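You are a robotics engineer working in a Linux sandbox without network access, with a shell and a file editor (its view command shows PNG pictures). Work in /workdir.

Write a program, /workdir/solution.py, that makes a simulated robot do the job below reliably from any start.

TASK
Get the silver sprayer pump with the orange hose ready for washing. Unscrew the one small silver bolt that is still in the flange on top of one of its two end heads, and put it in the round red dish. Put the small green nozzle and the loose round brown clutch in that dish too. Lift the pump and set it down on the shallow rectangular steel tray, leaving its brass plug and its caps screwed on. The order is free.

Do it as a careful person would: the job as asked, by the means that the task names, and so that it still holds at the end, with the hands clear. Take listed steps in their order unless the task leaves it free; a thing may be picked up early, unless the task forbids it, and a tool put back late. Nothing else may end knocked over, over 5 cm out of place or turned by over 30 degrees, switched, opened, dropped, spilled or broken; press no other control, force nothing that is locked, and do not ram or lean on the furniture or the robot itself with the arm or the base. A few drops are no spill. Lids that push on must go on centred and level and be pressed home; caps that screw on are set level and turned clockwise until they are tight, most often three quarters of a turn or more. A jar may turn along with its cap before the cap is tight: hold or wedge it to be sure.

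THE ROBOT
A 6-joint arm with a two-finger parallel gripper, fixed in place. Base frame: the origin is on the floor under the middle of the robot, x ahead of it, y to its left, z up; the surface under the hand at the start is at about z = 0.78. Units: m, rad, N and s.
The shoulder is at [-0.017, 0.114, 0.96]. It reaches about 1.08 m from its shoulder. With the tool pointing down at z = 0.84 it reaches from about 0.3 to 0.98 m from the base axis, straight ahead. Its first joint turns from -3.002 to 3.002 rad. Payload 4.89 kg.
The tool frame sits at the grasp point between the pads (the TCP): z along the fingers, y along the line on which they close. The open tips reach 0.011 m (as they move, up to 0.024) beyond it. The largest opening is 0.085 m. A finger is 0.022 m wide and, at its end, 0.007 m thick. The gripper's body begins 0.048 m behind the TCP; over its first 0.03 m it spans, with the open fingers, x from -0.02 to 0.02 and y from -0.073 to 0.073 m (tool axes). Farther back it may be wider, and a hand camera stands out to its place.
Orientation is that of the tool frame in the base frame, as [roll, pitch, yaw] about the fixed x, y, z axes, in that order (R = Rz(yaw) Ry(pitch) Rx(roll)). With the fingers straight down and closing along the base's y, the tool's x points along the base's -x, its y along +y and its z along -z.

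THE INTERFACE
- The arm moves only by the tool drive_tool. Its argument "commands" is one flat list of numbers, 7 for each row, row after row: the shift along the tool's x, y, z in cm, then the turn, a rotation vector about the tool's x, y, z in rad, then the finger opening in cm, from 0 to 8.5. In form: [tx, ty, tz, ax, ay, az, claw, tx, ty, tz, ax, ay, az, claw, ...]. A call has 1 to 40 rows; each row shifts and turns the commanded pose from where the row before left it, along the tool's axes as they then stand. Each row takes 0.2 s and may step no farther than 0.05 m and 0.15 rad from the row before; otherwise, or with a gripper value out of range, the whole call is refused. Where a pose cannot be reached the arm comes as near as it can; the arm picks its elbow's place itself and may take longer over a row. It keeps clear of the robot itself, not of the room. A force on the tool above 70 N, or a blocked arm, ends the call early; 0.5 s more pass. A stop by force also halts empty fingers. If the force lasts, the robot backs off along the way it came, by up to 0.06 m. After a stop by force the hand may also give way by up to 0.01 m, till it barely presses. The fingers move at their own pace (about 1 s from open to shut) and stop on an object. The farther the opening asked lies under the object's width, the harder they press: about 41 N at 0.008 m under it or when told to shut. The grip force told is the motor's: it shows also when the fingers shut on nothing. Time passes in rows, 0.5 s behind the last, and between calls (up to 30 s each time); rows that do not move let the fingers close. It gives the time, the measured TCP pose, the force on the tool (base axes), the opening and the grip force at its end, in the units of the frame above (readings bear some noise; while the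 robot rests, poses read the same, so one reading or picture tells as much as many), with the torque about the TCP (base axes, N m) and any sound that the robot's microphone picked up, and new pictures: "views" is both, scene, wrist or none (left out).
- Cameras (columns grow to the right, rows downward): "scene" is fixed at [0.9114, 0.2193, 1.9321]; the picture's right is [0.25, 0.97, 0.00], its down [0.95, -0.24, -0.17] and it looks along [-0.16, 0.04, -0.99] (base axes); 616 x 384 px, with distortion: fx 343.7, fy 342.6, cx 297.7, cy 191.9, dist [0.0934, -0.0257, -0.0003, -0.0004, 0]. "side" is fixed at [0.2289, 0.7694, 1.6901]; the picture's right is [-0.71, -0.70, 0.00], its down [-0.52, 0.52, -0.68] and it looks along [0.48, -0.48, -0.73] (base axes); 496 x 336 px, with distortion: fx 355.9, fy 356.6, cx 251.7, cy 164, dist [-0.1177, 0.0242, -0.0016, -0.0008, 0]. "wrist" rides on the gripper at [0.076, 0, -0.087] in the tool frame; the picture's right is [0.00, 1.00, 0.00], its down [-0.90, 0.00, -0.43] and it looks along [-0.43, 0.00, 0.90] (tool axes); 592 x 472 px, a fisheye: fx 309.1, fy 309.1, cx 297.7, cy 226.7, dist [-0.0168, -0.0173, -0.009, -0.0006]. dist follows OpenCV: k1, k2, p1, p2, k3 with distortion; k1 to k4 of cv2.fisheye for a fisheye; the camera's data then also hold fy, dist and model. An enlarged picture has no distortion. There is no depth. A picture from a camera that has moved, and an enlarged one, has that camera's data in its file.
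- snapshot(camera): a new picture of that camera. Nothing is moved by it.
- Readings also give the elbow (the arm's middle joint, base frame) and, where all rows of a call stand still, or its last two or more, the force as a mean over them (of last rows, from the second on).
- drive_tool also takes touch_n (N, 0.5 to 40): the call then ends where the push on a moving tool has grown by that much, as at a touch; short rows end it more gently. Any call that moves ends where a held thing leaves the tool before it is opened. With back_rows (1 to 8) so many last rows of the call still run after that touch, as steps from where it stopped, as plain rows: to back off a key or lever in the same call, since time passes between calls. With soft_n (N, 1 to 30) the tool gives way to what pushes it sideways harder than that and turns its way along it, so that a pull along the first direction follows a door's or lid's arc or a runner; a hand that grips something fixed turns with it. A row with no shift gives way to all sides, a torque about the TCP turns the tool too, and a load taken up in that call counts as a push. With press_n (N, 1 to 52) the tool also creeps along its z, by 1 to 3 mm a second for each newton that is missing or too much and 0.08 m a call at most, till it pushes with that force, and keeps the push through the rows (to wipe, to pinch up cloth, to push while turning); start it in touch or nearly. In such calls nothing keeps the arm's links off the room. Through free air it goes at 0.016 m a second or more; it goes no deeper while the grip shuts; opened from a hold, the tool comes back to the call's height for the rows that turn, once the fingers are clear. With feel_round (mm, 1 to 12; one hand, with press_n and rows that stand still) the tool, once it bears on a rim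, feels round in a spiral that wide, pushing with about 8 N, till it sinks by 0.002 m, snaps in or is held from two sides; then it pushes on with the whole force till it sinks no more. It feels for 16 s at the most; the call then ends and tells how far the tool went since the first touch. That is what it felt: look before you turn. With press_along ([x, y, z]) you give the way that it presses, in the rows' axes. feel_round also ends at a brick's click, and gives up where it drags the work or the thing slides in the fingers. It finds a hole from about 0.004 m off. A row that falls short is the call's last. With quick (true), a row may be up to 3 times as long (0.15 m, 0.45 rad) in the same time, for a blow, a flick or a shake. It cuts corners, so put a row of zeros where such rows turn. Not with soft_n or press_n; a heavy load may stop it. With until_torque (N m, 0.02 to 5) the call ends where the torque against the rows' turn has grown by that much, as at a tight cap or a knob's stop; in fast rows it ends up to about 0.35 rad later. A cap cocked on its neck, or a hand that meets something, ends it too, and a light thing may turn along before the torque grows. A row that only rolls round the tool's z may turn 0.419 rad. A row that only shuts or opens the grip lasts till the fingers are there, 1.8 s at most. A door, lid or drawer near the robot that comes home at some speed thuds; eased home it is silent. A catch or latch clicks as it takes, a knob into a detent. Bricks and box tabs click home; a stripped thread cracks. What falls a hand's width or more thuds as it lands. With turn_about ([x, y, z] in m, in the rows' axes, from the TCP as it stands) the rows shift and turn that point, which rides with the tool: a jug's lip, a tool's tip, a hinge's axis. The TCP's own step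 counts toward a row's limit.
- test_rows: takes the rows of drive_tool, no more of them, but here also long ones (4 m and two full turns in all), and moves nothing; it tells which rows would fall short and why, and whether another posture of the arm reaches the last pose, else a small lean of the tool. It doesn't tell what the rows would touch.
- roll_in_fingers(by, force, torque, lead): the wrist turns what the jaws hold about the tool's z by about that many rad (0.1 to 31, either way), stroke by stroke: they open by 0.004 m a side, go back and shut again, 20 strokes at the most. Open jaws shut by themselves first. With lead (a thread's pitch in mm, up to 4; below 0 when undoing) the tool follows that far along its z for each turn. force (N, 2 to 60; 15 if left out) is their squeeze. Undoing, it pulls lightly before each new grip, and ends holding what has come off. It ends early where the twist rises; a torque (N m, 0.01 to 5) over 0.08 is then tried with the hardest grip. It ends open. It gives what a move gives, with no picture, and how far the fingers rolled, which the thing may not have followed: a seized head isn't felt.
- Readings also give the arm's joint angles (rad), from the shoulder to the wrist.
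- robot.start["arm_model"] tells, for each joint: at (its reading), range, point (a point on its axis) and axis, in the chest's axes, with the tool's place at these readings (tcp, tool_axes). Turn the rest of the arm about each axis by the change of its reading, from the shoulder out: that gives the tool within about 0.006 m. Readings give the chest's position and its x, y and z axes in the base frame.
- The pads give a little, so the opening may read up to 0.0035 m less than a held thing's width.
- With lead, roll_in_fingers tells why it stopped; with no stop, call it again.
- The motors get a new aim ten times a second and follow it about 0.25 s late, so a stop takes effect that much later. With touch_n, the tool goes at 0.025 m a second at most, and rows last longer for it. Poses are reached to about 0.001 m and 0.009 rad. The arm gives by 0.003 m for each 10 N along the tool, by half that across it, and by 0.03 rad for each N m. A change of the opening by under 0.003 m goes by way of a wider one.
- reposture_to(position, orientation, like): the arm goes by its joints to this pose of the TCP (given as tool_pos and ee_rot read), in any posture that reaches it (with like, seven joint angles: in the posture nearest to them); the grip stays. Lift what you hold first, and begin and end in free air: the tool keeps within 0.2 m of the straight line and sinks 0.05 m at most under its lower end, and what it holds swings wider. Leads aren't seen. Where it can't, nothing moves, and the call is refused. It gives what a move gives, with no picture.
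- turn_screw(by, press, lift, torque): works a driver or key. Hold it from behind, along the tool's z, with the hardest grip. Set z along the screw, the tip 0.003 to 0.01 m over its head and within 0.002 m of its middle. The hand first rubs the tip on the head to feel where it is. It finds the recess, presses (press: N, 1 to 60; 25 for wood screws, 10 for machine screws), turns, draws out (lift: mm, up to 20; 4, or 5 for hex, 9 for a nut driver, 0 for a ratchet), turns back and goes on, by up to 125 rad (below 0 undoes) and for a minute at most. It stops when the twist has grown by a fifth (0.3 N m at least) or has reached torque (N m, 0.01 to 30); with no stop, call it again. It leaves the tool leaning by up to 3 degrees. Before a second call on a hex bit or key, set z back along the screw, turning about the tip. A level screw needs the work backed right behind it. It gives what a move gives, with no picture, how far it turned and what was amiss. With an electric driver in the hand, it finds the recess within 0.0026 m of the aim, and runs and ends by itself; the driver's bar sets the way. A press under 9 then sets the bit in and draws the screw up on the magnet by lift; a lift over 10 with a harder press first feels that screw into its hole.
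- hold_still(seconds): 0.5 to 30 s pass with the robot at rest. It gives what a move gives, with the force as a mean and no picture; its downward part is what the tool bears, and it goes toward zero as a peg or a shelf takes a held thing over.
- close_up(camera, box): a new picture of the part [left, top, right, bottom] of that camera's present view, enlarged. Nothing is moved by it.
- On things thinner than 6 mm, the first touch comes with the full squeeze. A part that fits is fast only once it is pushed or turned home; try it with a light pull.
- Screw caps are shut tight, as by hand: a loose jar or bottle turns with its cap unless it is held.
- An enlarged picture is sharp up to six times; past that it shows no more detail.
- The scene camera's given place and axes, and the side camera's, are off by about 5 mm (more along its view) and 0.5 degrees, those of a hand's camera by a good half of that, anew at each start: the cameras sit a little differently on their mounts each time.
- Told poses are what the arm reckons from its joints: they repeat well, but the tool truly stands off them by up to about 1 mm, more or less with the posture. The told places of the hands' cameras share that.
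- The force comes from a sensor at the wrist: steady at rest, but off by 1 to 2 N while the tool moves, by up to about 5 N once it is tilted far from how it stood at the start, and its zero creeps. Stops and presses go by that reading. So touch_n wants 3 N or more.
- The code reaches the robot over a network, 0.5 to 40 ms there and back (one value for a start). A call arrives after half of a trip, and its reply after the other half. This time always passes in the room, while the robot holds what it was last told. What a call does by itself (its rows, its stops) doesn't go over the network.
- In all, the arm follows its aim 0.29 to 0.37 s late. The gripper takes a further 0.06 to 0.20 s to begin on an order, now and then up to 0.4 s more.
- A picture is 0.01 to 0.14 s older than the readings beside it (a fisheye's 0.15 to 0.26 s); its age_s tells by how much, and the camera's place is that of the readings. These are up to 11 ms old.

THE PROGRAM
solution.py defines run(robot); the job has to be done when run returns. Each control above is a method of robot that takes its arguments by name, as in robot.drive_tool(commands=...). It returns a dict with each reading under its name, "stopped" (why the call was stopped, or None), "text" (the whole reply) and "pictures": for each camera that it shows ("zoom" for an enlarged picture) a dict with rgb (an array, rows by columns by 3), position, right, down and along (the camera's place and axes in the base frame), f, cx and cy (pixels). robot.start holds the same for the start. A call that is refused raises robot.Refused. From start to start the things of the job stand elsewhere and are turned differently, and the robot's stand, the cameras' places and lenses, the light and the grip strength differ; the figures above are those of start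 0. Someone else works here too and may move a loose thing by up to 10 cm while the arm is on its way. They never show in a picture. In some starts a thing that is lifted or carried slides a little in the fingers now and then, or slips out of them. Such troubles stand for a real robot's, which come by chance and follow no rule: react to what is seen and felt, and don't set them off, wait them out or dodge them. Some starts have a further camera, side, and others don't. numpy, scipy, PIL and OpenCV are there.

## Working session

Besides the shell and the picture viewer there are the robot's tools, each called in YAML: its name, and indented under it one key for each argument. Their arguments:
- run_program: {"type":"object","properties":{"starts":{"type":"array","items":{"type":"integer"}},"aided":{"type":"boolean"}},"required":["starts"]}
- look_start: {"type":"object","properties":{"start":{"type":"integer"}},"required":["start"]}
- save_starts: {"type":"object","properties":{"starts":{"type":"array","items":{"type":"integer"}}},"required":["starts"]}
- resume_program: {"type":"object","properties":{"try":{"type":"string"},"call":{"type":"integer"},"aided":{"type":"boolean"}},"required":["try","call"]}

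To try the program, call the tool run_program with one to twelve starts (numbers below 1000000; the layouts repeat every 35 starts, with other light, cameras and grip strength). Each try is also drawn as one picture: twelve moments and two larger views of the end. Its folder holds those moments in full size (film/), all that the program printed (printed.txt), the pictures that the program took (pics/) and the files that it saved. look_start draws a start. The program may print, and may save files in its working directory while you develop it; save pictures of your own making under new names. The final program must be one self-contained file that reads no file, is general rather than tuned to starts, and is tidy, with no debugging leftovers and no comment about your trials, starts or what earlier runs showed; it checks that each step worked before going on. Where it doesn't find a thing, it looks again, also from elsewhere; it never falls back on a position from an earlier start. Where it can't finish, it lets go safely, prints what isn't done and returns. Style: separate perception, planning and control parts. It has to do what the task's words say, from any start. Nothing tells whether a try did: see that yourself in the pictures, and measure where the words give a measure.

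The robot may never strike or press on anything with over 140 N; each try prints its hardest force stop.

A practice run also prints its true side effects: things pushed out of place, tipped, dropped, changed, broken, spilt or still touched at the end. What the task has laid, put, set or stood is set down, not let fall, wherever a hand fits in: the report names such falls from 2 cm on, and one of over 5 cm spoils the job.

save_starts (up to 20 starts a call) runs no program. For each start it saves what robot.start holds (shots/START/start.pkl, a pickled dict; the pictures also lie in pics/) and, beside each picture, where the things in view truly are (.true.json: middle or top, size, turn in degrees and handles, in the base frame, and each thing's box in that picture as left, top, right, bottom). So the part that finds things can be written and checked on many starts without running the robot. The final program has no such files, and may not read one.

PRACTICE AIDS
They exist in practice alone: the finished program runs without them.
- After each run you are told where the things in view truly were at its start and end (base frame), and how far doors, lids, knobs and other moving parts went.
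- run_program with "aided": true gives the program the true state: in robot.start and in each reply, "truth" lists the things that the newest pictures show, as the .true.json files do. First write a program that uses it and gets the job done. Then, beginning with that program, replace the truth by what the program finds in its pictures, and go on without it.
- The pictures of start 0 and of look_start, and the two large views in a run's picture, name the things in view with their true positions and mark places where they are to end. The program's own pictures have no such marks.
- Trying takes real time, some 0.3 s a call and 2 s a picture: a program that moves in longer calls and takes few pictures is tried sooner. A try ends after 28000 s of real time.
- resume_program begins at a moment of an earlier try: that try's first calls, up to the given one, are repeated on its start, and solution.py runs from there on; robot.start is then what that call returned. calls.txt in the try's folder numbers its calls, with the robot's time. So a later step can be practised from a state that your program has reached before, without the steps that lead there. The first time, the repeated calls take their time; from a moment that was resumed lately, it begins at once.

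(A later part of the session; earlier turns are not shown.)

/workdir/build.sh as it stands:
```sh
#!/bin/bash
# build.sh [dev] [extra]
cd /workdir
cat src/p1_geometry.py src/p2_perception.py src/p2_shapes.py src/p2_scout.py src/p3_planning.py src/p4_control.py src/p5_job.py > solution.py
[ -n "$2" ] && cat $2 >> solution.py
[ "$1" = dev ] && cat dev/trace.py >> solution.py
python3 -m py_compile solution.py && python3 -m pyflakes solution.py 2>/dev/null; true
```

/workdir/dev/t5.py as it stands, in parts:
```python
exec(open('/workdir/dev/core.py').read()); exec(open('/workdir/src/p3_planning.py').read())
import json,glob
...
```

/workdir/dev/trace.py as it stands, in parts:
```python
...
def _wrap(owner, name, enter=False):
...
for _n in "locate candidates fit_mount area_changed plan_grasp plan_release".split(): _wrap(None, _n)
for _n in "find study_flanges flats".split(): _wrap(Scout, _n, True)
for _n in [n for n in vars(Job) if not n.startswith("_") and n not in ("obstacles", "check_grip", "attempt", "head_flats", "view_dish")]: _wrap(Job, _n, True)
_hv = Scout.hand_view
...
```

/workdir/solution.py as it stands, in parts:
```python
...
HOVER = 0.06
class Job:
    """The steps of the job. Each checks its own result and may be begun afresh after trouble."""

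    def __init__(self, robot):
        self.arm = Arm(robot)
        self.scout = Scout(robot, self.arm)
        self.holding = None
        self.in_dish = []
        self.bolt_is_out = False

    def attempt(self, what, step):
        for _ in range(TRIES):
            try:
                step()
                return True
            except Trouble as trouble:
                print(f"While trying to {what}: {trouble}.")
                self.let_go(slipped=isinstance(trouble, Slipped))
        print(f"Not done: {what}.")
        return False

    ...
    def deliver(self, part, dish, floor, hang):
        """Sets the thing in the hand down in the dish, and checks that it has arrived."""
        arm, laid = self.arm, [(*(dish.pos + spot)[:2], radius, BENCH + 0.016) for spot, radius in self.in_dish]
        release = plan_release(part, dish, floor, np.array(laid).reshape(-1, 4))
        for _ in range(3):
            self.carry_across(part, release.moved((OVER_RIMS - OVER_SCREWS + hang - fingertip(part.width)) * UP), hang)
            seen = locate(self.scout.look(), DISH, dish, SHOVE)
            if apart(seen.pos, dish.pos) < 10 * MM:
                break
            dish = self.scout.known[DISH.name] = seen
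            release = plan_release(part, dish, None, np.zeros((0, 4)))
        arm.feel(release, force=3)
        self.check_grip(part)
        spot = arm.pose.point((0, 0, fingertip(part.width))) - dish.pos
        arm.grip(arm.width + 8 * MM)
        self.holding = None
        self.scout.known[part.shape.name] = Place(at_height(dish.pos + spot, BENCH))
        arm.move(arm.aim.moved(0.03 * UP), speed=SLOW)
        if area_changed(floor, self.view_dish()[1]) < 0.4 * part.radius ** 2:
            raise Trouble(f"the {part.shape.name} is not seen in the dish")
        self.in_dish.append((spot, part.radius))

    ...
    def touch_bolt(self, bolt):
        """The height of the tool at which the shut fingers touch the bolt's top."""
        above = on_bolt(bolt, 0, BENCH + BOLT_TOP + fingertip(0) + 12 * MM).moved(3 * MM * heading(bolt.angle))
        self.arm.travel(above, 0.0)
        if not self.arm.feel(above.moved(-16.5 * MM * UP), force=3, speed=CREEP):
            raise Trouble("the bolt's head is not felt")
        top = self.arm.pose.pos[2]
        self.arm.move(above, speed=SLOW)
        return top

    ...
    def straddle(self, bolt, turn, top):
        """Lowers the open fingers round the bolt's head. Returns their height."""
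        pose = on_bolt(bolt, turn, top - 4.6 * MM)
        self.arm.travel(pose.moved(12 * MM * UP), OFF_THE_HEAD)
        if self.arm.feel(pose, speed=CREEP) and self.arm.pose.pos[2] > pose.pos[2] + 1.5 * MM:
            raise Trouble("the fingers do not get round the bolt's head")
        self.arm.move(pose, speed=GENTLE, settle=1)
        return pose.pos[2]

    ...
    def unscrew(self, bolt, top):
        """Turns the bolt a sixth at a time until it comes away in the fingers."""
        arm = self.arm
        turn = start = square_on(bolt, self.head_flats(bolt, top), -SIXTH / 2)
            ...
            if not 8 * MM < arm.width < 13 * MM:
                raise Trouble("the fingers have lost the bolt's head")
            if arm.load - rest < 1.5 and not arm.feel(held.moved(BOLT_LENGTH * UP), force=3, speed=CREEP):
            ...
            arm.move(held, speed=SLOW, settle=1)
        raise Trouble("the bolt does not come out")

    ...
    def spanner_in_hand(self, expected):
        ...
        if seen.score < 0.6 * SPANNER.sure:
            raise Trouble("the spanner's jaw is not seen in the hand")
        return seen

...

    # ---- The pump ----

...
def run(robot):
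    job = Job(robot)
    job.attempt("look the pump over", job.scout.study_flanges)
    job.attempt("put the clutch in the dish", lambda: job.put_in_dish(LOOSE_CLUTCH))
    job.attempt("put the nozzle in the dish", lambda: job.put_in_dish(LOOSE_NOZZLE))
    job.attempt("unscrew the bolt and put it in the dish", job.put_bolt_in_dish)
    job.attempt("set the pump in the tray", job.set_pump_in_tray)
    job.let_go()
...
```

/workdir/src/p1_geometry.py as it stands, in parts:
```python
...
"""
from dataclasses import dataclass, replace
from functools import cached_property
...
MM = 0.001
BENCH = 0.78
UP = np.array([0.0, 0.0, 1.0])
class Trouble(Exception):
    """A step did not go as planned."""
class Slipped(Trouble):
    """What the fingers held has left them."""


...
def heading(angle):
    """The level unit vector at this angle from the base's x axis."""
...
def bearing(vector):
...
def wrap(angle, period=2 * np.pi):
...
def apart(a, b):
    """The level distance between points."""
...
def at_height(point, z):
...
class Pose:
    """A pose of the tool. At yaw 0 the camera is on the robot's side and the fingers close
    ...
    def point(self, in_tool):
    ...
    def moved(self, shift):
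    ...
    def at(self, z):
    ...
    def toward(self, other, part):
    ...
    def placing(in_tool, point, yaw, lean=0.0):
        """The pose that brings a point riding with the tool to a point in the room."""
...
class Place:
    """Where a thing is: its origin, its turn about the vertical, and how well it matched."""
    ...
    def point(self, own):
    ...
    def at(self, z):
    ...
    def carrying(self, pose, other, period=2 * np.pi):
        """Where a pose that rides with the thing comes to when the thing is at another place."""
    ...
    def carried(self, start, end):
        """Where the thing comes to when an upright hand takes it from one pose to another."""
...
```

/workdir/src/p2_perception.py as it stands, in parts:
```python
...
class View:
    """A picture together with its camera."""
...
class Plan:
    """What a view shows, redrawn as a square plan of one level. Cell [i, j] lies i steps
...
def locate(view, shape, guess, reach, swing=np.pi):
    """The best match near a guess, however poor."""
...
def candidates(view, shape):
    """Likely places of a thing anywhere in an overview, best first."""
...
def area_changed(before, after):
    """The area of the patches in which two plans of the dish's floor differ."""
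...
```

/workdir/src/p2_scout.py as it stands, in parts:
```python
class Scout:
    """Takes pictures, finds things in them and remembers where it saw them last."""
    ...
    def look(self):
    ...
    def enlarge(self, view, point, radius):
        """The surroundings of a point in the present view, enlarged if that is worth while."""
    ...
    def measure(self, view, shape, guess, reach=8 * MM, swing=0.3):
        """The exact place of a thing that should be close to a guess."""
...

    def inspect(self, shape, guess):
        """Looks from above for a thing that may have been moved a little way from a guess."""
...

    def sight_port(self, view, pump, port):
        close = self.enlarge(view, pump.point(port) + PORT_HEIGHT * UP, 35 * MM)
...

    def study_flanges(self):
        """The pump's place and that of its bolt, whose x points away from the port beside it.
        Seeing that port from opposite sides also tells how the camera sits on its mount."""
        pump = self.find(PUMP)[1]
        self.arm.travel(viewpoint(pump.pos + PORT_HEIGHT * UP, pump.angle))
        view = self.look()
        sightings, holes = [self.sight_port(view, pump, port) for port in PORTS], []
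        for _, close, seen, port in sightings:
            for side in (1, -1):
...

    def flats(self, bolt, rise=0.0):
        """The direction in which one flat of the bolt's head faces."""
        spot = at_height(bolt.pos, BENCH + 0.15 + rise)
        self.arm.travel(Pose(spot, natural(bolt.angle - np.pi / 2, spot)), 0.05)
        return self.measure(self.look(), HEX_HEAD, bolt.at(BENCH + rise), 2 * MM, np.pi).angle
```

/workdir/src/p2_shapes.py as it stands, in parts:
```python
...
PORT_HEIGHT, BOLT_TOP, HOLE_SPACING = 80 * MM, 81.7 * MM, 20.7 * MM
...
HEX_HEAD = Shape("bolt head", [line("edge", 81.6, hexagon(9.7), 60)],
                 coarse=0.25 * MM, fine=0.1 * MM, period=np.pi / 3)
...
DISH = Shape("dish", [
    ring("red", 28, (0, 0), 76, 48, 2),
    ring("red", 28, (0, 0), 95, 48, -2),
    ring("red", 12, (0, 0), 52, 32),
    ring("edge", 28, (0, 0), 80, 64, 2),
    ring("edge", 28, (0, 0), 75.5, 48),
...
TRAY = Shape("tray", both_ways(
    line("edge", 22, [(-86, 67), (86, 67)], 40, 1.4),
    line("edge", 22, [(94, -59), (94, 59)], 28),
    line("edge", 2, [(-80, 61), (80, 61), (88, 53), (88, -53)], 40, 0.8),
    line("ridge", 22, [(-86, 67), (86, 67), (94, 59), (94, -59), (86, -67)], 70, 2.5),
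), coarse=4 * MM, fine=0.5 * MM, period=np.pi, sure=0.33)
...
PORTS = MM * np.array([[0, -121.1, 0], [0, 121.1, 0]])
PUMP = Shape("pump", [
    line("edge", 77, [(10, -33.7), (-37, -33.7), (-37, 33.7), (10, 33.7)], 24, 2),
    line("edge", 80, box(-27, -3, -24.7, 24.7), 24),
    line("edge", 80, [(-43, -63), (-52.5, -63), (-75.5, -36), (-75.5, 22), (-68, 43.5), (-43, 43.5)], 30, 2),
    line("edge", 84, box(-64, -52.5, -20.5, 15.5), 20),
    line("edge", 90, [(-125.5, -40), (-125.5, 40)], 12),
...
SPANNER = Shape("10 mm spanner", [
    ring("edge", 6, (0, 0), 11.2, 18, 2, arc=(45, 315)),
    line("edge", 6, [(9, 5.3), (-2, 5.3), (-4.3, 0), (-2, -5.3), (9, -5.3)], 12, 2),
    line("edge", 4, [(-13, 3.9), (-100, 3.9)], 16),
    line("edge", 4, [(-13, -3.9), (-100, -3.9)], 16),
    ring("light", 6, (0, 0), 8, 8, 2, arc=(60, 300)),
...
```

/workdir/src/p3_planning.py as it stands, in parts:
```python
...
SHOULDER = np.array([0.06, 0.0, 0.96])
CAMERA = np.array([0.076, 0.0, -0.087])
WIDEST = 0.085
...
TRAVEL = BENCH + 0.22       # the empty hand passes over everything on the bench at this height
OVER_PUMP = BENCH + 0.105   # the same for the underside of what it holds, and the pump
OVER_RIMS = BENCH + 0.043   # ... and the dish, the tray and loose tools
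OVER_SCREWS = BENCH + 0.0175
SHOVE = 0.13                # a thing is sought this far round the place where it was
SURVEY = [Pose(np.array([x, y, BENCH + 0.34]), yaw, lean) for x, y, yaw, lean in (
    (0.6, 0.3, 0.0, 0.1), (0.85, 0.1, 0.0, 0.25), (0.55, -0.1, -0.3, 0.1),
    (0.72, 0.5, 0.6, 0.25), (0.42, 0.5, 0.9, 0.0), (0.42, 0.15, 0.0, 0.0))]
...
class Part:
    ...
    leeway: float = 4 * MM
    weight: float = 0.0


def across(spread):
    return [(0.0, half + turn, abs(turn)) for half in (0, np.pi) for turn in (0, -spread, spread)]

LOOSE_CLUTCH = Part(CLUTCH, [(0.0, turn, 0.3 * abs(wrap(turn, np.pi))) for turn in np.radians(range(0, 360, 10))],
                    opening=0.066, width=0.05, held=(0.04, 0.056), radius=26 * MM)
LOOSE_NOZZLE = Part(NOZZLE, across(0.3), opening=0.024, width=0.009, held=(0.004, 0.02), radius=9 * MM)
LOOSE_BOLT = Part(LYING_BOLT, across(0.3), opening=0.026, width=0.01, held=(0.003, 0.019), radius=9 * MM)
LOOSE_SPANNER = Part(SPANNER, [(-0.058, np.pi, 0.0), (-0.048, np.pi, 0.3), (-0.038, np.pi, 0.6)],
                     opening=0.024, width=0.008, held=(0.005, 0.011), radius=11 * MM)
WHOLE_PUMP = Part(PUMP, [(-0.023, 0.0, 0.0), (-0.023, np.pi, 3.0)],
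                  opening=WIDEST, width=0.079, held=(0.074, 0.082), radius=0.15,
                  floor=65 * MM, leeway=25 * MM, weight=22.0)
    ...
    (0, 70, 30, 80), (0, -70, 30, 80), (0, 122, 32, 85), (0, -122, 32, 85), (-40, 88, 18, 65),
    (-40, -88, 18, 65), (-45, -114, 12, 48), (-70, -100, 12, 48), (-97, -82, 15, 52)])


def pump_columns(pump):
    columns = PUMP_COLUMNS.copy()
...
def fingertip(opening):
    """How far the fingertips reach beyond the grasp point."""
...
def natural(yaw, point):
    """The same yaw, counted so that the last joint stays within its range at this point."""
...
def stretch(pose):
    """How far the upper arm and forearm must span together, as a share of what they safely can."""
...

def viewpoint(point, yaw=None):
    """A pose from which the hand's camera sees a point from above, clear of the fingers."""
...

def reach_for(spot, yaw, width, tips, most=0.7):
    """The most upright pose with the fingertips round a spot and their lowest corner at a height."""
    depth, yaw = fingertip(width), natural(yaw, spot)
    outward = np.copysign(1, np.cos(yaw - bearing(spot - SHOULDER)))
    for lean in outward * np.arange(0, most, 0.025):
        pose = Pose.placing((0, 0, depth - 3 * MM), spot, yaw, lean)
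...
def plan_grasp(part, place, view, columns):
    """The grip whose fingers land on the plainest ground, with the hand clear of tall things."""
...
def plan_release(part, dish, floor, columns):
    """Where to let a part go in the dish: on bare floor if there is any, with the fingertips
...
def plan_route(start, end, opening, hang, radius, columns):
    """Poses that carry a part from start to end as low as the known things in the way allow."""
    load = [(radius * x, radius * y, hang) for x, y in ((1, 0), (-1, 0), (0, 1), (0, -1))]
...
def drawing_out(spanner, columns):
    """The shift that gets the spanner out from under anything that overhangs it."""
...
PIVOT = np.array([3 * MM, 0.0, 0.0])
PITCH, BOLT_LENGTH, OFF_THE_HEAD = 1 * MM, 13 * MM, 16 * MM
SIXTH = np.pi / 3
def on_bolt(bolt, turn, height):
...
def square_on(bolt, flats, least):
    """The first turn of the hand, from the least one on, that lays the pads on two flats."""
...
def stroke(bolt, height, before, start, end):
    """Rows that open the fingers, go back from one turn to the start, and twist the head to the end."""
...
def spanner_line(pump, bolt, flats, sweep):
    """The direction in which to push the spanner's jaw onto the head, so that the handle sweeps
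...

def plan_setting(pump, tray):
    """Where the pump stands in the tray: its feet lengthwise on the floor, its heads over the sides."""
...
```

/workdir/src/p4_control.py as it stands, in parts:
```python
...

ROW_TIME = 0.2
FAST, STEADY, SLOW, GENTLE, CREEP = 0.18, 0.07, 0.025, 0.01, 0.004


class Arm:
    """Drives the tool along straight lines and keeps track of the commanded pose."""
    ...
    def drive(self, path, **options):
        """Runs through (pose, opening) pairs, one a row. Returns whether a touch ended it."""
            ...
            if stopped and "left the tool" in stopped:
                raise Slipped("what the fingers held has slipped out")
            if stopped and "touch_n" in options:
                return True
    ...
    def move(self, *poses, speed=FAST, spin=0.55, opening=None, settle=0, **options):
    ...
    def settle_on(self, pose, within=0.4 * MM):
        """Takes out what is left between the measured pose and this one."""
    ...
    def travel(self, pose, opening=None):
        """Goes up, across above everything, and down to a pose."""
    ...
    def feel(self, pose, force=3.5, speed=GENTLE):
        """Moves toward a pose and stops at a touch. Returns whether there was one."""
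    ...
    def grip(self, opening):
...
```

```bash
cd /workdir; python3 - <<'EOF'
p='src/p3_planning.py'; s=open(p).read()
old=s[s.index("def viewpoint("):s.index("def reach_for(")]
s=s.replace(old,'''def leans(point, yaw, most):
    """Growing leans that carry the fingers away from the robot."""
    return np.copysign(np.arange(0, most, 0.025), np.cos(yaw - bearing(point - SHOULDER)))


def viewpoint(point, turn=0.0):
    """A pose from which the hand's camera sees a point from above, clear of the fingers."""
    yaw = natural(bearing(point - SHOULDER) + turn, point)
    for lean in leans(point, yaw, 0.6):
        eye = Pose(np.zeros(3), yaw, lean).point(CAMERA)
        ahead = np.tan(lean + 0.2) * (TRAVEL + eye[2] - point[2])
        pose = Pose(at_height(point - eye - ahead * heading(yaw), TRAVEL), yaw, lean)
        if stretch(pose) <= 1:
            break
    return pose


''')
s=s.replace('''    outward = np.copysign(1, np.cos(yaw - bearing(spot - SHOULDER)))
    for lean in outward * np.arange(0, most, 0.025):''','''    for lean in leans(spot, yaw, most):''')
s=s.replace('''    """Poses that carry a part from start to end as low as the known things in the way allow."""''','''    """Poses that carry a part from start to end as low as the things in the way allow."""''')
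open(p,'w').write(s)

p='src/p2_scout.py'; s=open(p).read()
old=s[s.index("    def inspect("):s.index("    def sight_port(")]
s=s.replace(old,'''    def inspect(self, shape, guess, turn):
        """Looks from above for a thing that may have been moved a little way from a guess."""
        for _ in range(3):
            self.arm.travel(viewpoint(guess.point(shape.middle), turn))
            view = self.look()
            place = locate(view, shape, guess, SHOVE)
            if apart(place.pos, guess.pos) < 0.05 or place.score < 0.6 * shape.sure:
                break
            guess = place
        return view, self.measure(view, shape, place)

    def guesses(self, shape):
        """Places to look at, each with the turn of the hand to look from."""
        if shape.name in self.known:
            yield from ((self.known[shape.name], turn) for turn in (0.0, 2.3, -2.3))
        for pose in SURVEY:
            overview = View(self.robot.snapshot(camera="scene")["pictures"]["scene"])
            yield from ((guess, 0.0) for guess in candidates(overview, shape)[:1])
            self.arm.travel(pose)
            yield from ((guess, 0.0) for guess in candidates(self.look(), shape))

    def find(self, shape):
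        """A view of a thing from above, and its place."""
        for guess, turn in self.guesses(shape):
            view, place = self.inspect(shape, guess.at(BENCH), turn)
            if place.score >= shape.sure:
                self.known[shape.name] = place
                return view, place
        raise Trouble(f"the {shape.name} is nowhere to be seen")

    def dish(self):
        """The dish's place and a plan of its floor."""
        view, dish = self.find(DISH)
        return dish, Plan(view, dish.pos + 6 * MM * UP, 80, 1 * MM)

''')
s=s.replace('''    def study_flanges(self):
        """The pump's place and that of its bolt, whose x points away from the port beside it.
        Seeing that port from opposite sides also tells how the camera sits on its mount."""
        pump = self.find(PUMP)[1]
        self.arm.travel(viewpoint(pump.pos + PORT_HEIGHT * UP, pump.angle))
        view = self.look()
        sightings, holes = [self.sight_port(view, pump, port) for port in PORTS], []
''','''    def sight_ports(self, pump):
        self.arm.travel(viewpoint(pump.pos + PORT_HEIGHT * UP, pump.angle - bearing(pump.pos - SHOULDER)))
        view = self.look()
        return [self.sight_port(view, pump, port) for port in PORTS]

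    def pump_height(self, pump):
        """How far the pump stands above the bench: the higher, the wider apart its ports look."""
        (_, view, first, _), (_, _, second, _) = self.sight_ports(pump)
        return (view.position[2] - BENCH - PORT_HEIGHT) * (1 - apart(*PORTS) / apart(first.pos, second.pos))

    def study_flanges(self):
        """The pump's place and that of its bolt, whose x points away from the port beside it.
        Seeing that port from opposite sides also tells how the camera sits on its mount."""
        pump = self.find(PUMP)[1]
        sightings, holes = self.sight_ports(pump), []
''')
s=s.replace('''    def flats(self, bolt, rise=0.0):
        """The direction in which one flat of the bolt's head faces."""
        spot = at_height(bolt.pos, BENCH + 0.15 + rise)
        self.arm.travel(Pose(spot, natural(bolt.angle - np.pi / 2, spot)), 0.05)
        return self.measure(self.look(), HEX_HEAD, bolt.at(BENCH + rise), 2 * MM, np.pi).angle
''','''    def flats(self, bolt):
        """The direction in which one flat of the bolt's head faces, as seen from here."""
        return self.measure(self.look(), HEX_HEAD, bolt, 2 * MM, np.pi).angle

    def look_at_flats(self, bolt):
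        self.arm.travel(Pose(bolt.pos + 0.15 * UP, natural(bolt.angle - np.pi / 2, bolt.pos)), 0.05)
        return self.flats(bolt)
''')
open(p,'w').write(s)

p='src/p4_control.py'; s=open(p).read()
s=s.replace('''            if stopped and "touch_n" in options:''','''            if stopped and "touch_n" in options and "blocked" not in stopped:''')
s=s.replace("FAST, STEADY, SLOW, GENTLE, CREEP = 0.18, 0.07,","FAST, STEADY, SLOW, GENTLE, CREEP = 0.18, 0.09,")
s+='''

class Hand:
    """Takes things, carries them and lets them go, checking its grip as it does."""

    def __init__(self, arm, scout):
        self.arm, self.scout = arm, scout
        self.part = None

    def obstacles(self, part):
        pump = self.scout.known.get(PUMP.name)
        return pump_columns(pump) if pump and part is not WHOLE_PUMP else NOTHING

    def take(self, part, view, place):
        """Grips a thing as low down as the fingers go. Returns where it lay."""
        arm, name = self.arm, part.shape.name
        grasp = plan_grasp(part, place, view, self.obstacles(part))
        arm.travel(grasp.moved(HOVER * UP), part.opening)
        seen = self.scout.measure(self.scout.look(), part.shape, place)
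        if seen.score < 0.7 * part.shape.sure:
            raise Trouble(f"the {name} is no longer where it was")
        closing = (fingertip(part.width) - fingertip(part.opening)) * np.cos(grasp.lean)
        ground = place.carrying(grasp, seen, np.pi).moved(-closing * UP)
        arm.move(ground.moved(HOVER * UP), speed=SLOW)
        if not arm.feel(ground.moved(6 * MM * UP), speed=SLOW):
            arm.feel(ground.moved(-4 * MM * UP), speed=1.5 * CREEP)
        if arm.pose.pos[2] > ground.pos[2] + part.leeway:
            raise Trouble(f"the fingers met something beside the {name}")
        arm.move(ground.at(arm.pose.pos[2] + closing + 0.3 * MM), speed=GENTLE, settle=1)
        arm.grip(0.0)
        if not part.fits(arm.width):
            raise Trouble(f"the fingers have missed the {name}")
        self.part = part
        return seen

    def check(self):
        if not self.part.fits(self.arm.width):
            raise Slipped

    def carry(self, *poses, speed=STEADY):
        self.arm.move(*poses, speed=speed, settle=2)
        self.check()

    def ease(self, pose, speed=GENTLE):
        """Carries toward a pose and stops at a touch. Returns whether there was one."""
        touched = self.arm.feel(pose, 3 + self.part.weight / 2, speed)
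        self.check()
        return touched

    def carry_across(self, end, hang):
        part, start = self.part, self.arm.aim
        route = plan_route(start, end, part.width, hang, part.radius, self.obstacles(part))
        self.carry(start.at(max(route[0].pos[2], start.pos[2])), *route)

    def release(self):
        """Opens the fingers just enough, notes where the thing is, and draws them out."""
        arm = self.arm
        if self.part:
            self.scout.known[self.part.shape.name] = Place(arm.pose.point((0, 0, 0.02))).at(BENCH)
        self.part = None
        arm.grip(min(max(arm.width + 8 * MM, arm.opening), WIDEST))
        arm.move(arm.aim.moved(0.03 * UP), speed=SLOW)

    def let_go(self):
        """After trouble: sets down whatever is still held, and goes up."""
        arm = self.arm
        with suppress(Trouble):
            if self.part and self.part.fits(arm.width):
                self.ease(arm.aim.at(BENCH), SLOW)
        with suppress(Trouble):
            self.release()
        with suppress(Trouble):
            arm.move(arm.aim.at(max(TRAVEL, arm.aim.pos[2])))
'''
s=s.replace('''                raise Slipped("what the fingers held has slipped out")''','''                raise Slipped''')
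s=s.replace("ROW_TIME = 0.2\n","ROW_TIME = 0.2\nHOVER = 0.06\n")
open(p,'w').write(s)

p='src/p1_geometry.py'; s=open(p).read()
s=s.replace("from dataclasses import","from contextlib import suppress\nfrom dataclasses import")
s=s.replace('''    """What the fingers held has left them."""
''','''    def __init__(self):
        super().__init__("what the fingers held has slipped out")
''')
open(p,'w').write(s)

p='src/p3_planning.py'; s=open(p).read()
s=s.replace('''    weight: float = 0.0
''','''    weight: float = 0.0

    def fits(self, width):
        return self.held[0] <= width <= self.held[1]
''')
s=s.replace("def pump_columns(pump):","NOTHING = np.zeros((0, 4))\n\n\ndef pump_columns(pump):").replace("(-97, -82, 15, 52)])\n\n\nNOTHING","(-97, -82, 15, 52)])\nNOTHING")
open(p,'w').write(s)
EOF
cat > src/p5_job.py <<'EOF'


# ======================================================================================
# The job
# ======================================================================================

TRIES = 6
SWEEP = 0.75


class Job:
    """The steps of the job. Each checks its own result and may be begun afresh after trouble."""

    def __init__(self, robot):
        self.arm = Arm(robot)
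        self.scout = Scout(robot, self.arm)
        self.hand = Hand(self.arm, self.scout)
        self.dish_before = {}
        self.in_dish = []
        self.bolt_is_out = False
        self.spanner_home = None

    def attempt(self, what, step, *arguments):
        for _ in range(TRIES):
            try:
                return step(*arguments)
            except Trouble as trouble:
                print(f"While trying to {what}: {trouble}.")
                self.hand.let_go()
        print(f"Not done: {what}.")

    # ---- Into the dish ----

    def put_in_dish(self, part):
        dish, floor = self.scout.dish()
        before = self.dish_before.setdefault(part.shape.name, floor)
        if not self.has_arrived(part, dish, before, floor):
            hang = self.fetch(part)
            self.lay_in_dish(part, dish, floor, hang)
            dish, floor = self.scout.dish()
            if not self.has_arrived(part, dish, before, floor):
                raise Trouble(f"the {part.shape.name} is not seen in the dish")
        self.in_dish.append((self.scout.known[part.shape.name].pos - dish.pos, part.radius))

    def has_arrived(self, part, dish, before, floor):
        """Whether a part left the fingers by the dish, and the dish shows something new."""
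        last = self.scout.known.get(part.shape.name)
        return last and apart(last.pos, dish.pos) < 0.11 and area_changed(before, floor) > 0.6 * part.radius ** 2

    def fetch(self, part):
        """Gets a part into the hand. Returns how far it reaches below the grasp point."""
        if part is LOOSE_BOLT and not self.bolt_is_out:
            self.take_bolt_out()
            return fingertip(part.width) + BOLT_LENGTH
        self.hand.take(part, *self.scout.find(part.shape))
        return fingertip(part.width)

    def lay_in_dish(self, part, dish, floor, hang):
        for _ in range(3):
            laid = np.reshape([(*(dish.pos + spot)[:2], radius, BENCH + 0.02) for spot, radius in self.in_dish], (-1, 4))
            release = plan_release(part, dish, floor, laid)
            self.hand.carry_across(release.moved((OVER_RIMS - OVER_SCREWS + hang - fingertip(part.width)) * UP), hang)
            seen = locate(self.scout.look(), DISH, dish, SHOVE)
            if apart(seen.pos, dish.pos) < 10 * MM:
                self.hand.ease(release)
                return self.hand.release()
            dish, floor = seen, None
        raise Trouble("the dish is not under the hand")

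    # ---- The bolt ----

    def take_bolt_out(self):
        pump, bolt = self.scout.study_flanges()
        top = self.touch_bolt(bolt)
        bolt = bolt.at(max(BENCH, top - fingertip(0) - BOLT_TOP))
        if not self.loosen_by_hand(bolt, top):
            self.loosen_with_spanner(pump, bolt, top)
        self.unscrew(bolt, top)

    def touch_bolt(self, bolt):
        """The height of the tool at which the shut fingers touch the bolt's top."""
        above = on_bolt(bolt, 0, BENCH + BOLT_TOP + fingertip(0) + 12 * MM).moved(3 * MM * heading(bolt.angle))
        self.arm.travel(above, 0.0)
        touched = self.arm.feel(above.moved(-16.5 * MM * UP), force=3, speed=CREEP)
        top = self.arm.pose.pos[2]
        self.arm.move(above, speed=SLOW)
        if not touched or top < above.pos[2] - 15 * MM:
            raise Trouble("the bolt's head is not felt")
        return top

    def straddle(self, bolt, turn, top):
        """Lowers the open fingers round the bolt's head. Returns their height."""
        pose = on_bolt(bolt, turn, top - 4.6 * MM)
        self.arm.travel(pose.moved(12 * MM * UP), OFF_THE_HEAD)
        if self.arm.feel(pose, speed=CREEP) and self.arm.pose.pos[2] > pose.pos[2] + 1.5 * MM:
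            raise Trouble("the fingers do not get round the bolt's head")
        self.arm.move(pose, speed=GENTLE, settle=1)
        return pose.pos[2]

    def loosen_by_hand(self, bolt, top):
        """Whether the bolt follows the fingers through the first part of a turn, where it is tight."""
        flats, gained = self.scout.look_at_flats(bolt), 0.0
        while gained < SIXTH / 2:
            start = square_on(bolt, flats, -0.7)
            turn = min(0.7, 0.7 - start)
            height = self.straddle(bolt, start, top)
            self.arm.drive(stroke(bolt, height, start, start, start + turn), turn_about=list(PIVOT))
            self.arm.grip(OFF_THE_HEAD)
            before, flats = flats, self.scout.look_at_flats(bolt)
            followed = wrap(flats - before - turn / 2, SIXTH) + turn / 2
            if followed < 0.35 * turn:
                return False
            gained += followed
        return True

    def unscrew(self, bolt, top):
        """Turns the bolt a sixth at a time, until a light pull brings it away."""
        arm = self.arm
        turn = start = square_on(bolt, self.scout.look_at_flats(bolt), -SIXTH / 2)
        height = self.straddle(bolt, start, top)
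        rest = arm.load
        for _ in range(int(6 * BOLT_LENGTH / PITCH)):
            rows = stroke(bolt, height, turn, start, SIXTH / 2)
            height += PITCH * (SIXTH / 2 - start) / (2 * np.pi)
            turn, start = SIXTH / 2, -SIXTH / 2
            held = on_bolt(bolt, turn, height)
            arm.drive(rows + [(held.moved(2 * MM * UP), 0.0)] * 5, turn_about=list(PIVOT))
            if not 8 * MM < arm.width < 13 * MM:
                raise Trouble("the fingers have lost the bolt's head")
            if arm.load - rest < 1.5 and not arm.feel(held.moved(BOLT_LENGTH * UP), force=3, speed=CREEP):
                self.bolt_is_out, self.hand.part = True, LOOSE_BOLT
                return self.hand.check()
            arm.move(held, speed=SLOW, settle=1)
        raise Trouble("the bolt does not come out")

    # ---- The spanner, for a bolt that is too tight for the fingers ----

    def loosen_with_spanner(self, pump, bolt, top):
        flats = self.scout.flats(bolt)
        spanner, held_at = self.lift_spanner()
        for _ in range(3):
            self.pull_spanner(spanner, held_at, at_height(bolt.pos, top - 3.4 * MM), spanner_line(pump, bolt, flats, SWEEP))
            spanner, held_at = self.spanner_in_hand(spanner, held_at)
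            before, flats = flats, self.scout.flats(bolt)
            if abs(wrap(flats - before, SIXTH)) > 0.15:
                return self.lay_spanner_back(spanner, held_at)
        self.lay_spanner_back(spanner, held_at)
        raise Trouble("the spanner has not turned the bolt")

    def lift_spanner(self):
        spanner = self.hand.take(LOOSE_SPANNER, *self.scout.find(SPANNER))
        self.spanner_home, grasp = self.spanner_home or spanner, self.arm.aim
        clear = grasp.moved(4 * MM * UP + drawing_out(spanner, self.hand.obstacles(LOOSE_SPANNER)))
        self.hand.carry(grasp.moved(4 * MM * UP), speed=GENTLE)
        self.hand.carry(clear, clear.at(OVER_PUMP + fingertip(0)))
        return self.spanner_in_hand(spanner, grasp)

    def spanner_in_hand(self, spanner, held_at):
        """The spanner's place as seen in the hand, and the hand's pose."""
        seen = self.scout.measure(self.scout.look(), SPANNER, spanner.carried(held_at, self.arm.pose), 12 * MM)
        if seen.score < 0.5 * SPANNER.sure:
            raise Trouble("the spanner's jaw is not seen in the hand")
        return seen, self.arm.pose

    def pull_spanner(self, spanner, held_at, centre, line):
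        """Pushes the jaw onto the head along a line, turns it and draws it off."""
        arm, jaw = self.arm, (spanner.pos - held_at.pos) * (1, 1, 0) @ held_at.rotation
        seated = Pose.placing(jaw, centre, natural(line + held_at.yaw - spanner.angle, centre))
        ready = seated.moved(-20 * MM * heading(line))
        self.hand.carry(arm.aim.at(OVER_PUMP + fingertip(0)), ready.at(OVER_PUMP + fingertip(0)), ready)
        arm.settle_on(ready)
        sweep = 0.0
        for wiggle in (0, 0, 1, -1, 1.5, -1.5, 0.5, -0.5, 1, -1):
            left = (seated.pos - arm.pose.pos) @ heading(line)
            if left < 2.5 * MM:
                sweep = SWEEP
                break
            aside = seated.moved(wiggle * MM * heading(line + np.pi / 2) - left * heading(line))
            arm.drive([(arm.aim.toward(aside, row / 5), 0.0) for row in range(1, 6)],
                      press_n=3, press_along=list(heading(line) @ seated.rotation))
        pivot = (centre - arm.pose.pos) * (1, 1, 0) @ arm.aim.rotation
        turns = sweep * np.array([*np.linspace(0, 1, 16), 1, 0.93])
        arm.drive([(Pose.placing(pivot, centre, seated.yaw + turn), 0.0) for turn in turns])
        self.hand.carry(arm.aim.moved(-25 * MM * heading(line + turns[-1])), speed=SLOW)

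    def lay_spanner_back(self, spanner, held_at):
        hand, home = self.hand, self.spanner_home
        back = spanner.carrying(held_at, home).at(BENCH + fingertip(0) + 5 * MM)
        back = replace(back, yaw=natural(back.yaw, back.pos))
        clear = back.moved(drawing_out(home, hand.obstacles(LOOSE_SPANNER)))
        hand.carry(self.arm.aim.at(OVER_PUMP + fingertip(0)), clear.at(OVER_PUMP + fingertip(0)), clear)
        hand.ease(back, SLOW)
        hand.ease(self.arm.aim.moved(-7 * MM * UP), CREEP)
        hand.release()
        self.scout.known[SPANNER.name] = home
        self.return_spanner()

    def return_spanner(self):
        """Makes sure that a borrowed spanner lies where it was found."""
        if self.spanner_home:
            spanner, home = self.scout.find(SPANNER)[1], self.spanner_home
            if apart(spanner.pos, home.pos) > 0.025 or abs(wrap(spanner.angle - home.angle)) > 0.25:
                raise Trouble("the spanner is out of its place")
            self.spanner_home = None

    # ---- The pump ----

    def set_pump_in_tray(self):
        scout, hand = self.scout, self.hand
        tray, pump = scout.known.get(TRAY.name), scout.known.get(PUMP.name)
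        if not (tray and pump and apart(tray.pos, pump.pos) < 0.25):
            tray = scout.find(TRAY)[1]
        pump = hand.take(WHOLE_PUMP, *scout.find(PUMP))
        grasp = self.arm.pose
        hand.carry(grasp.moved(10 * MM * UP), speed=GENTLE)
        hand.carry(*plan_approach(pump, grasp, tray), speed=0.07)
        seen = locate(scout.look(), TRAY, tray, SHOVE, 0.6)
        if seen.score > 0.8 * TRAY.sure and apart(seen.pos, tray.pos) > 3 * MM:
            tray = scout.known[TRAY.name] = seen
        self.lower_pump(pump, grasp, tray)
        hand.release()
        pump = scout.find(PUMP)[1]
        if apart(pump.pos, plan_setting(pump, tray).pos) > 12 * MM or scout.pump_height(pump) > 5.5 * MM:
            raise Trouble("the pump does not stand on the floor of the tray")

    def lower_pump(self, pump, grasp, tray):
        """Sets the pump down, and tries a little to either side if it lands on the rim."""
        arm, hand, goal = self.arm, self.hand, plan_setting(pump, tray)
        hand.carry(pump.carrying(grasp, goal).at(arm.aim.pos[2]), speed=0.07)
        seen = locate(self.scout.look(), PUMP, pump.carried(grasp, arm.pose), 15 * MM, 0.2)
        over = seen.carrying(arm.pose, goal) if seen.score > PUMP.sure else arm.aim
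        over, landings = over.at(arm.aim.pos[2]), []
        floor = BENCH + WHOLE_PUMP.floor + fingertip(WHOLE_PUMP.width) + TRAY_FLOOR
        for shift in (0, 5, -5):
            above = over.moved(shift * MM * heading(goal.angle))
            hand.carry(arm.aim.at(over.pos[2]), above, speed=SLOW)
            hand.ease(above.at(floor - 12 * MM))
            if arm.pose.pos[2] < floor + 4 * MM:
                return
            landings.append((arm.pose.pos[2], above))
        lowest = min(landings, key=lambda landing: landing[0])[1]
        hand.carry(arm.aim.at(over.pos[2]), lowest, speed=SLOW)
        hand.ease(lowest.at(floor - 12 * MM))


def run(robot):
    job = Job(robot)
    job.attempt("look the pump over", job.scout.study_flanges)
    job.attempt("put the clutch in the dish", job.put_in_dish, LOOSE_CLUTCH)
    job.attempt("put the nozzle in the dish", job.put_in_dish, LOOSE_NOZZLE)
    job.attempt("unscrew the bolt and put it in the dish", job.put_in_dish, LOOSE_BOLT)
    job.attempt("put the spanner back", job.tidy_spanner)
    job.attempt("set the pump in the tray", job.set_pump_in_tray)
    job.hand.let_go()
EOF
python3 - <<'EOF'
p='/workdir/src/p5_job.py'; s=open(p).read()
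old=s[s.index("        self.scout.known[SPANNER.name] = home\n"):s.index("    # ---- The pump ----")]
s=s.replace(old,'''        self.scout.known[SPANNER.name] = home

    def tidy_spanner(self):
        """Makes sure that a borrowed spanner lies where it was found."""
        if self.spanner_home and not self.spanner_is_home():
            self.lay_spanner_back(*self.lift_spanner())
            if not self.spanner_is_home():
                raise Trouble("the spanner is out of its place")

    def spanner_is_home(self):
        spanner, home = self.scout.find(SPANNER)[1], self.spanner_home
        return apart(spanner.pos, home.pos) < 0.03 and abs(wrap(spanner.angle - home.angle)) < 0.25

''')
open(p,'w').write(s)
p='/workdir/src/p3_planning.py'; s=open(p).read()
s=s.replace('''def plan_setting(pump, tray):''','''TRAY_FLOOR = 3 * MM


def plan_setting(pump, tray):''')
s+='''

def plan_approach(pump, grasp, tray):
    """Poses that lift the pump, draw it out lengthwise from among its neighbours, and bring it
    beside the tray, where the hand's camera sees the tray past it."""
    lifted = grasp.at(BENCH + WHOLE_PUMP.floor + fingertip(WHOLE_PUMP.width) + 0.042)
    over = pump.carrying(lifted, plan_setting(pump, tray))
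    sides = [over.moved(side * 0.17 * heading(over.yaw + np.pi / 2) + 0.03 * heading(over.yaw)) for side in (1, -1)]
    beside = max(sides, key=lambda pose: apart(pose.pos, SHOULDER))
    lengthwise = heading(pump.angle + np.pi / 2)
    return lifted, lifted.moved(np.clip((beside.pos - lifted.pos) @ lengthwise, -0.08, 0.08) * lengthwise), beside
'''
open(p,'w').write(s)
p='/workdir/dev/trace.py'; s=open(p).read()
s=s.replace('"find study_flanges flats"','"find study_flanges pump_height"')
s=s.replace('''("obstacles", "check_grip", "attempt", "head_flats", "view_dish")]: _wrap(Job, _n, True)''','''("attempt", "has_arrived")]: _wrap(Job, _n, True)
for _n in "take release let_go".split(): _wrap(Hand, _n, True)''')
s=s.replace('''[:160]''','''.split("hardest press")[0][:160]''')
open(p,'w').write(s)
EOF
cat > dev/x1.py <<'EOF'


def run(robot):
    import pickle
    job = Job(robot); arm, scout, hand = job.arm, job.scout, job.hand
    scout.study_flanges()
    dish, floor = scout.dish()
    rng = np.random.default_rng(int(dish.pos[0] * 1e4))
    def truth(name, near):
        T = [t for t in robot.snapshot(camera="wrist")["truth"] if t["name"] == name]
        T = [t for t in T if abs(t["centre"][2] - 0.853) > 0.005]
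        return min(T, key=lambda t: apart(t["centre"], near)) if T else None
    def grab(t, z):
        c = np.array(t["centre"])
        pose = reach_for(c, bearing(c - SHOULDER), 0.01, z)
        arm.travel(pose.moved(0.04 * UP), 0.022); arm.feel(pose.moved(-3 * MM * UP), speed=SLOW); arm.move(arm.aim.moved(0.7 * MM * UP)); arm.grip(0.0)
        arm.move(arm.aim.at(0.862), speed=STEADY)
    out = []
    t = truth("head bolt", dish.pos); grab(t, 0.785)
    pump = scout.known["pump"]; start = pump.point((0.03, -0.19, 0))
    for k in range(6):
        if arm.width < 0.003: break
        spot = start + rng.uniform(0, 1) * (dish.pos - 0.11 * heading(bearing(dish.pos - start)) - start) + np.append(rng.uniform(-0.05, 0.05, 2), 0)
        if k % 3 == 2: spot = at_height((rng.uniform(0.72, 0.85), rng.uniform(0.2, 0.25) + pump.pos[1] - 0.48), BENCH)
        arm.move(Pose(at_height(spot, 0.862), bearing(spot) + rng.uniform(-1, 1)), speed=STEADY); arm.grip(0.02)
        t = None
        for turn in (0.0, 2.3):
            arm.travel(viewpoint(spot, turn)); v = scout.look(); t = truth("head bolt", spot) or t
            if t:
                z = scout.enlarge(v, np.array(t["centre"]), 0.035)
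                out.append((v.n, z.n, t, spot)); pickle.dump(out, open("drops.pkl", "wb"))
        if not t or apart(t["centre"], spot) > 0.2: break
        c = np.array(t["centre"]); arm.travel(reach_for(c, bearing(c - SHOULDER), 0.01, BENCH).moved(HOVER * UP), 0.026)
        v = scout.look(); z = scout.enlarge(v, c, 0.035); out.append((v.n, z.n, t, spot)); pickle.dump(out, open("drops.pkl", "wb"))
        grab(t, BENCH)
EOF
./build.sh dev dev/x1.py
```

```text
(no output)
```

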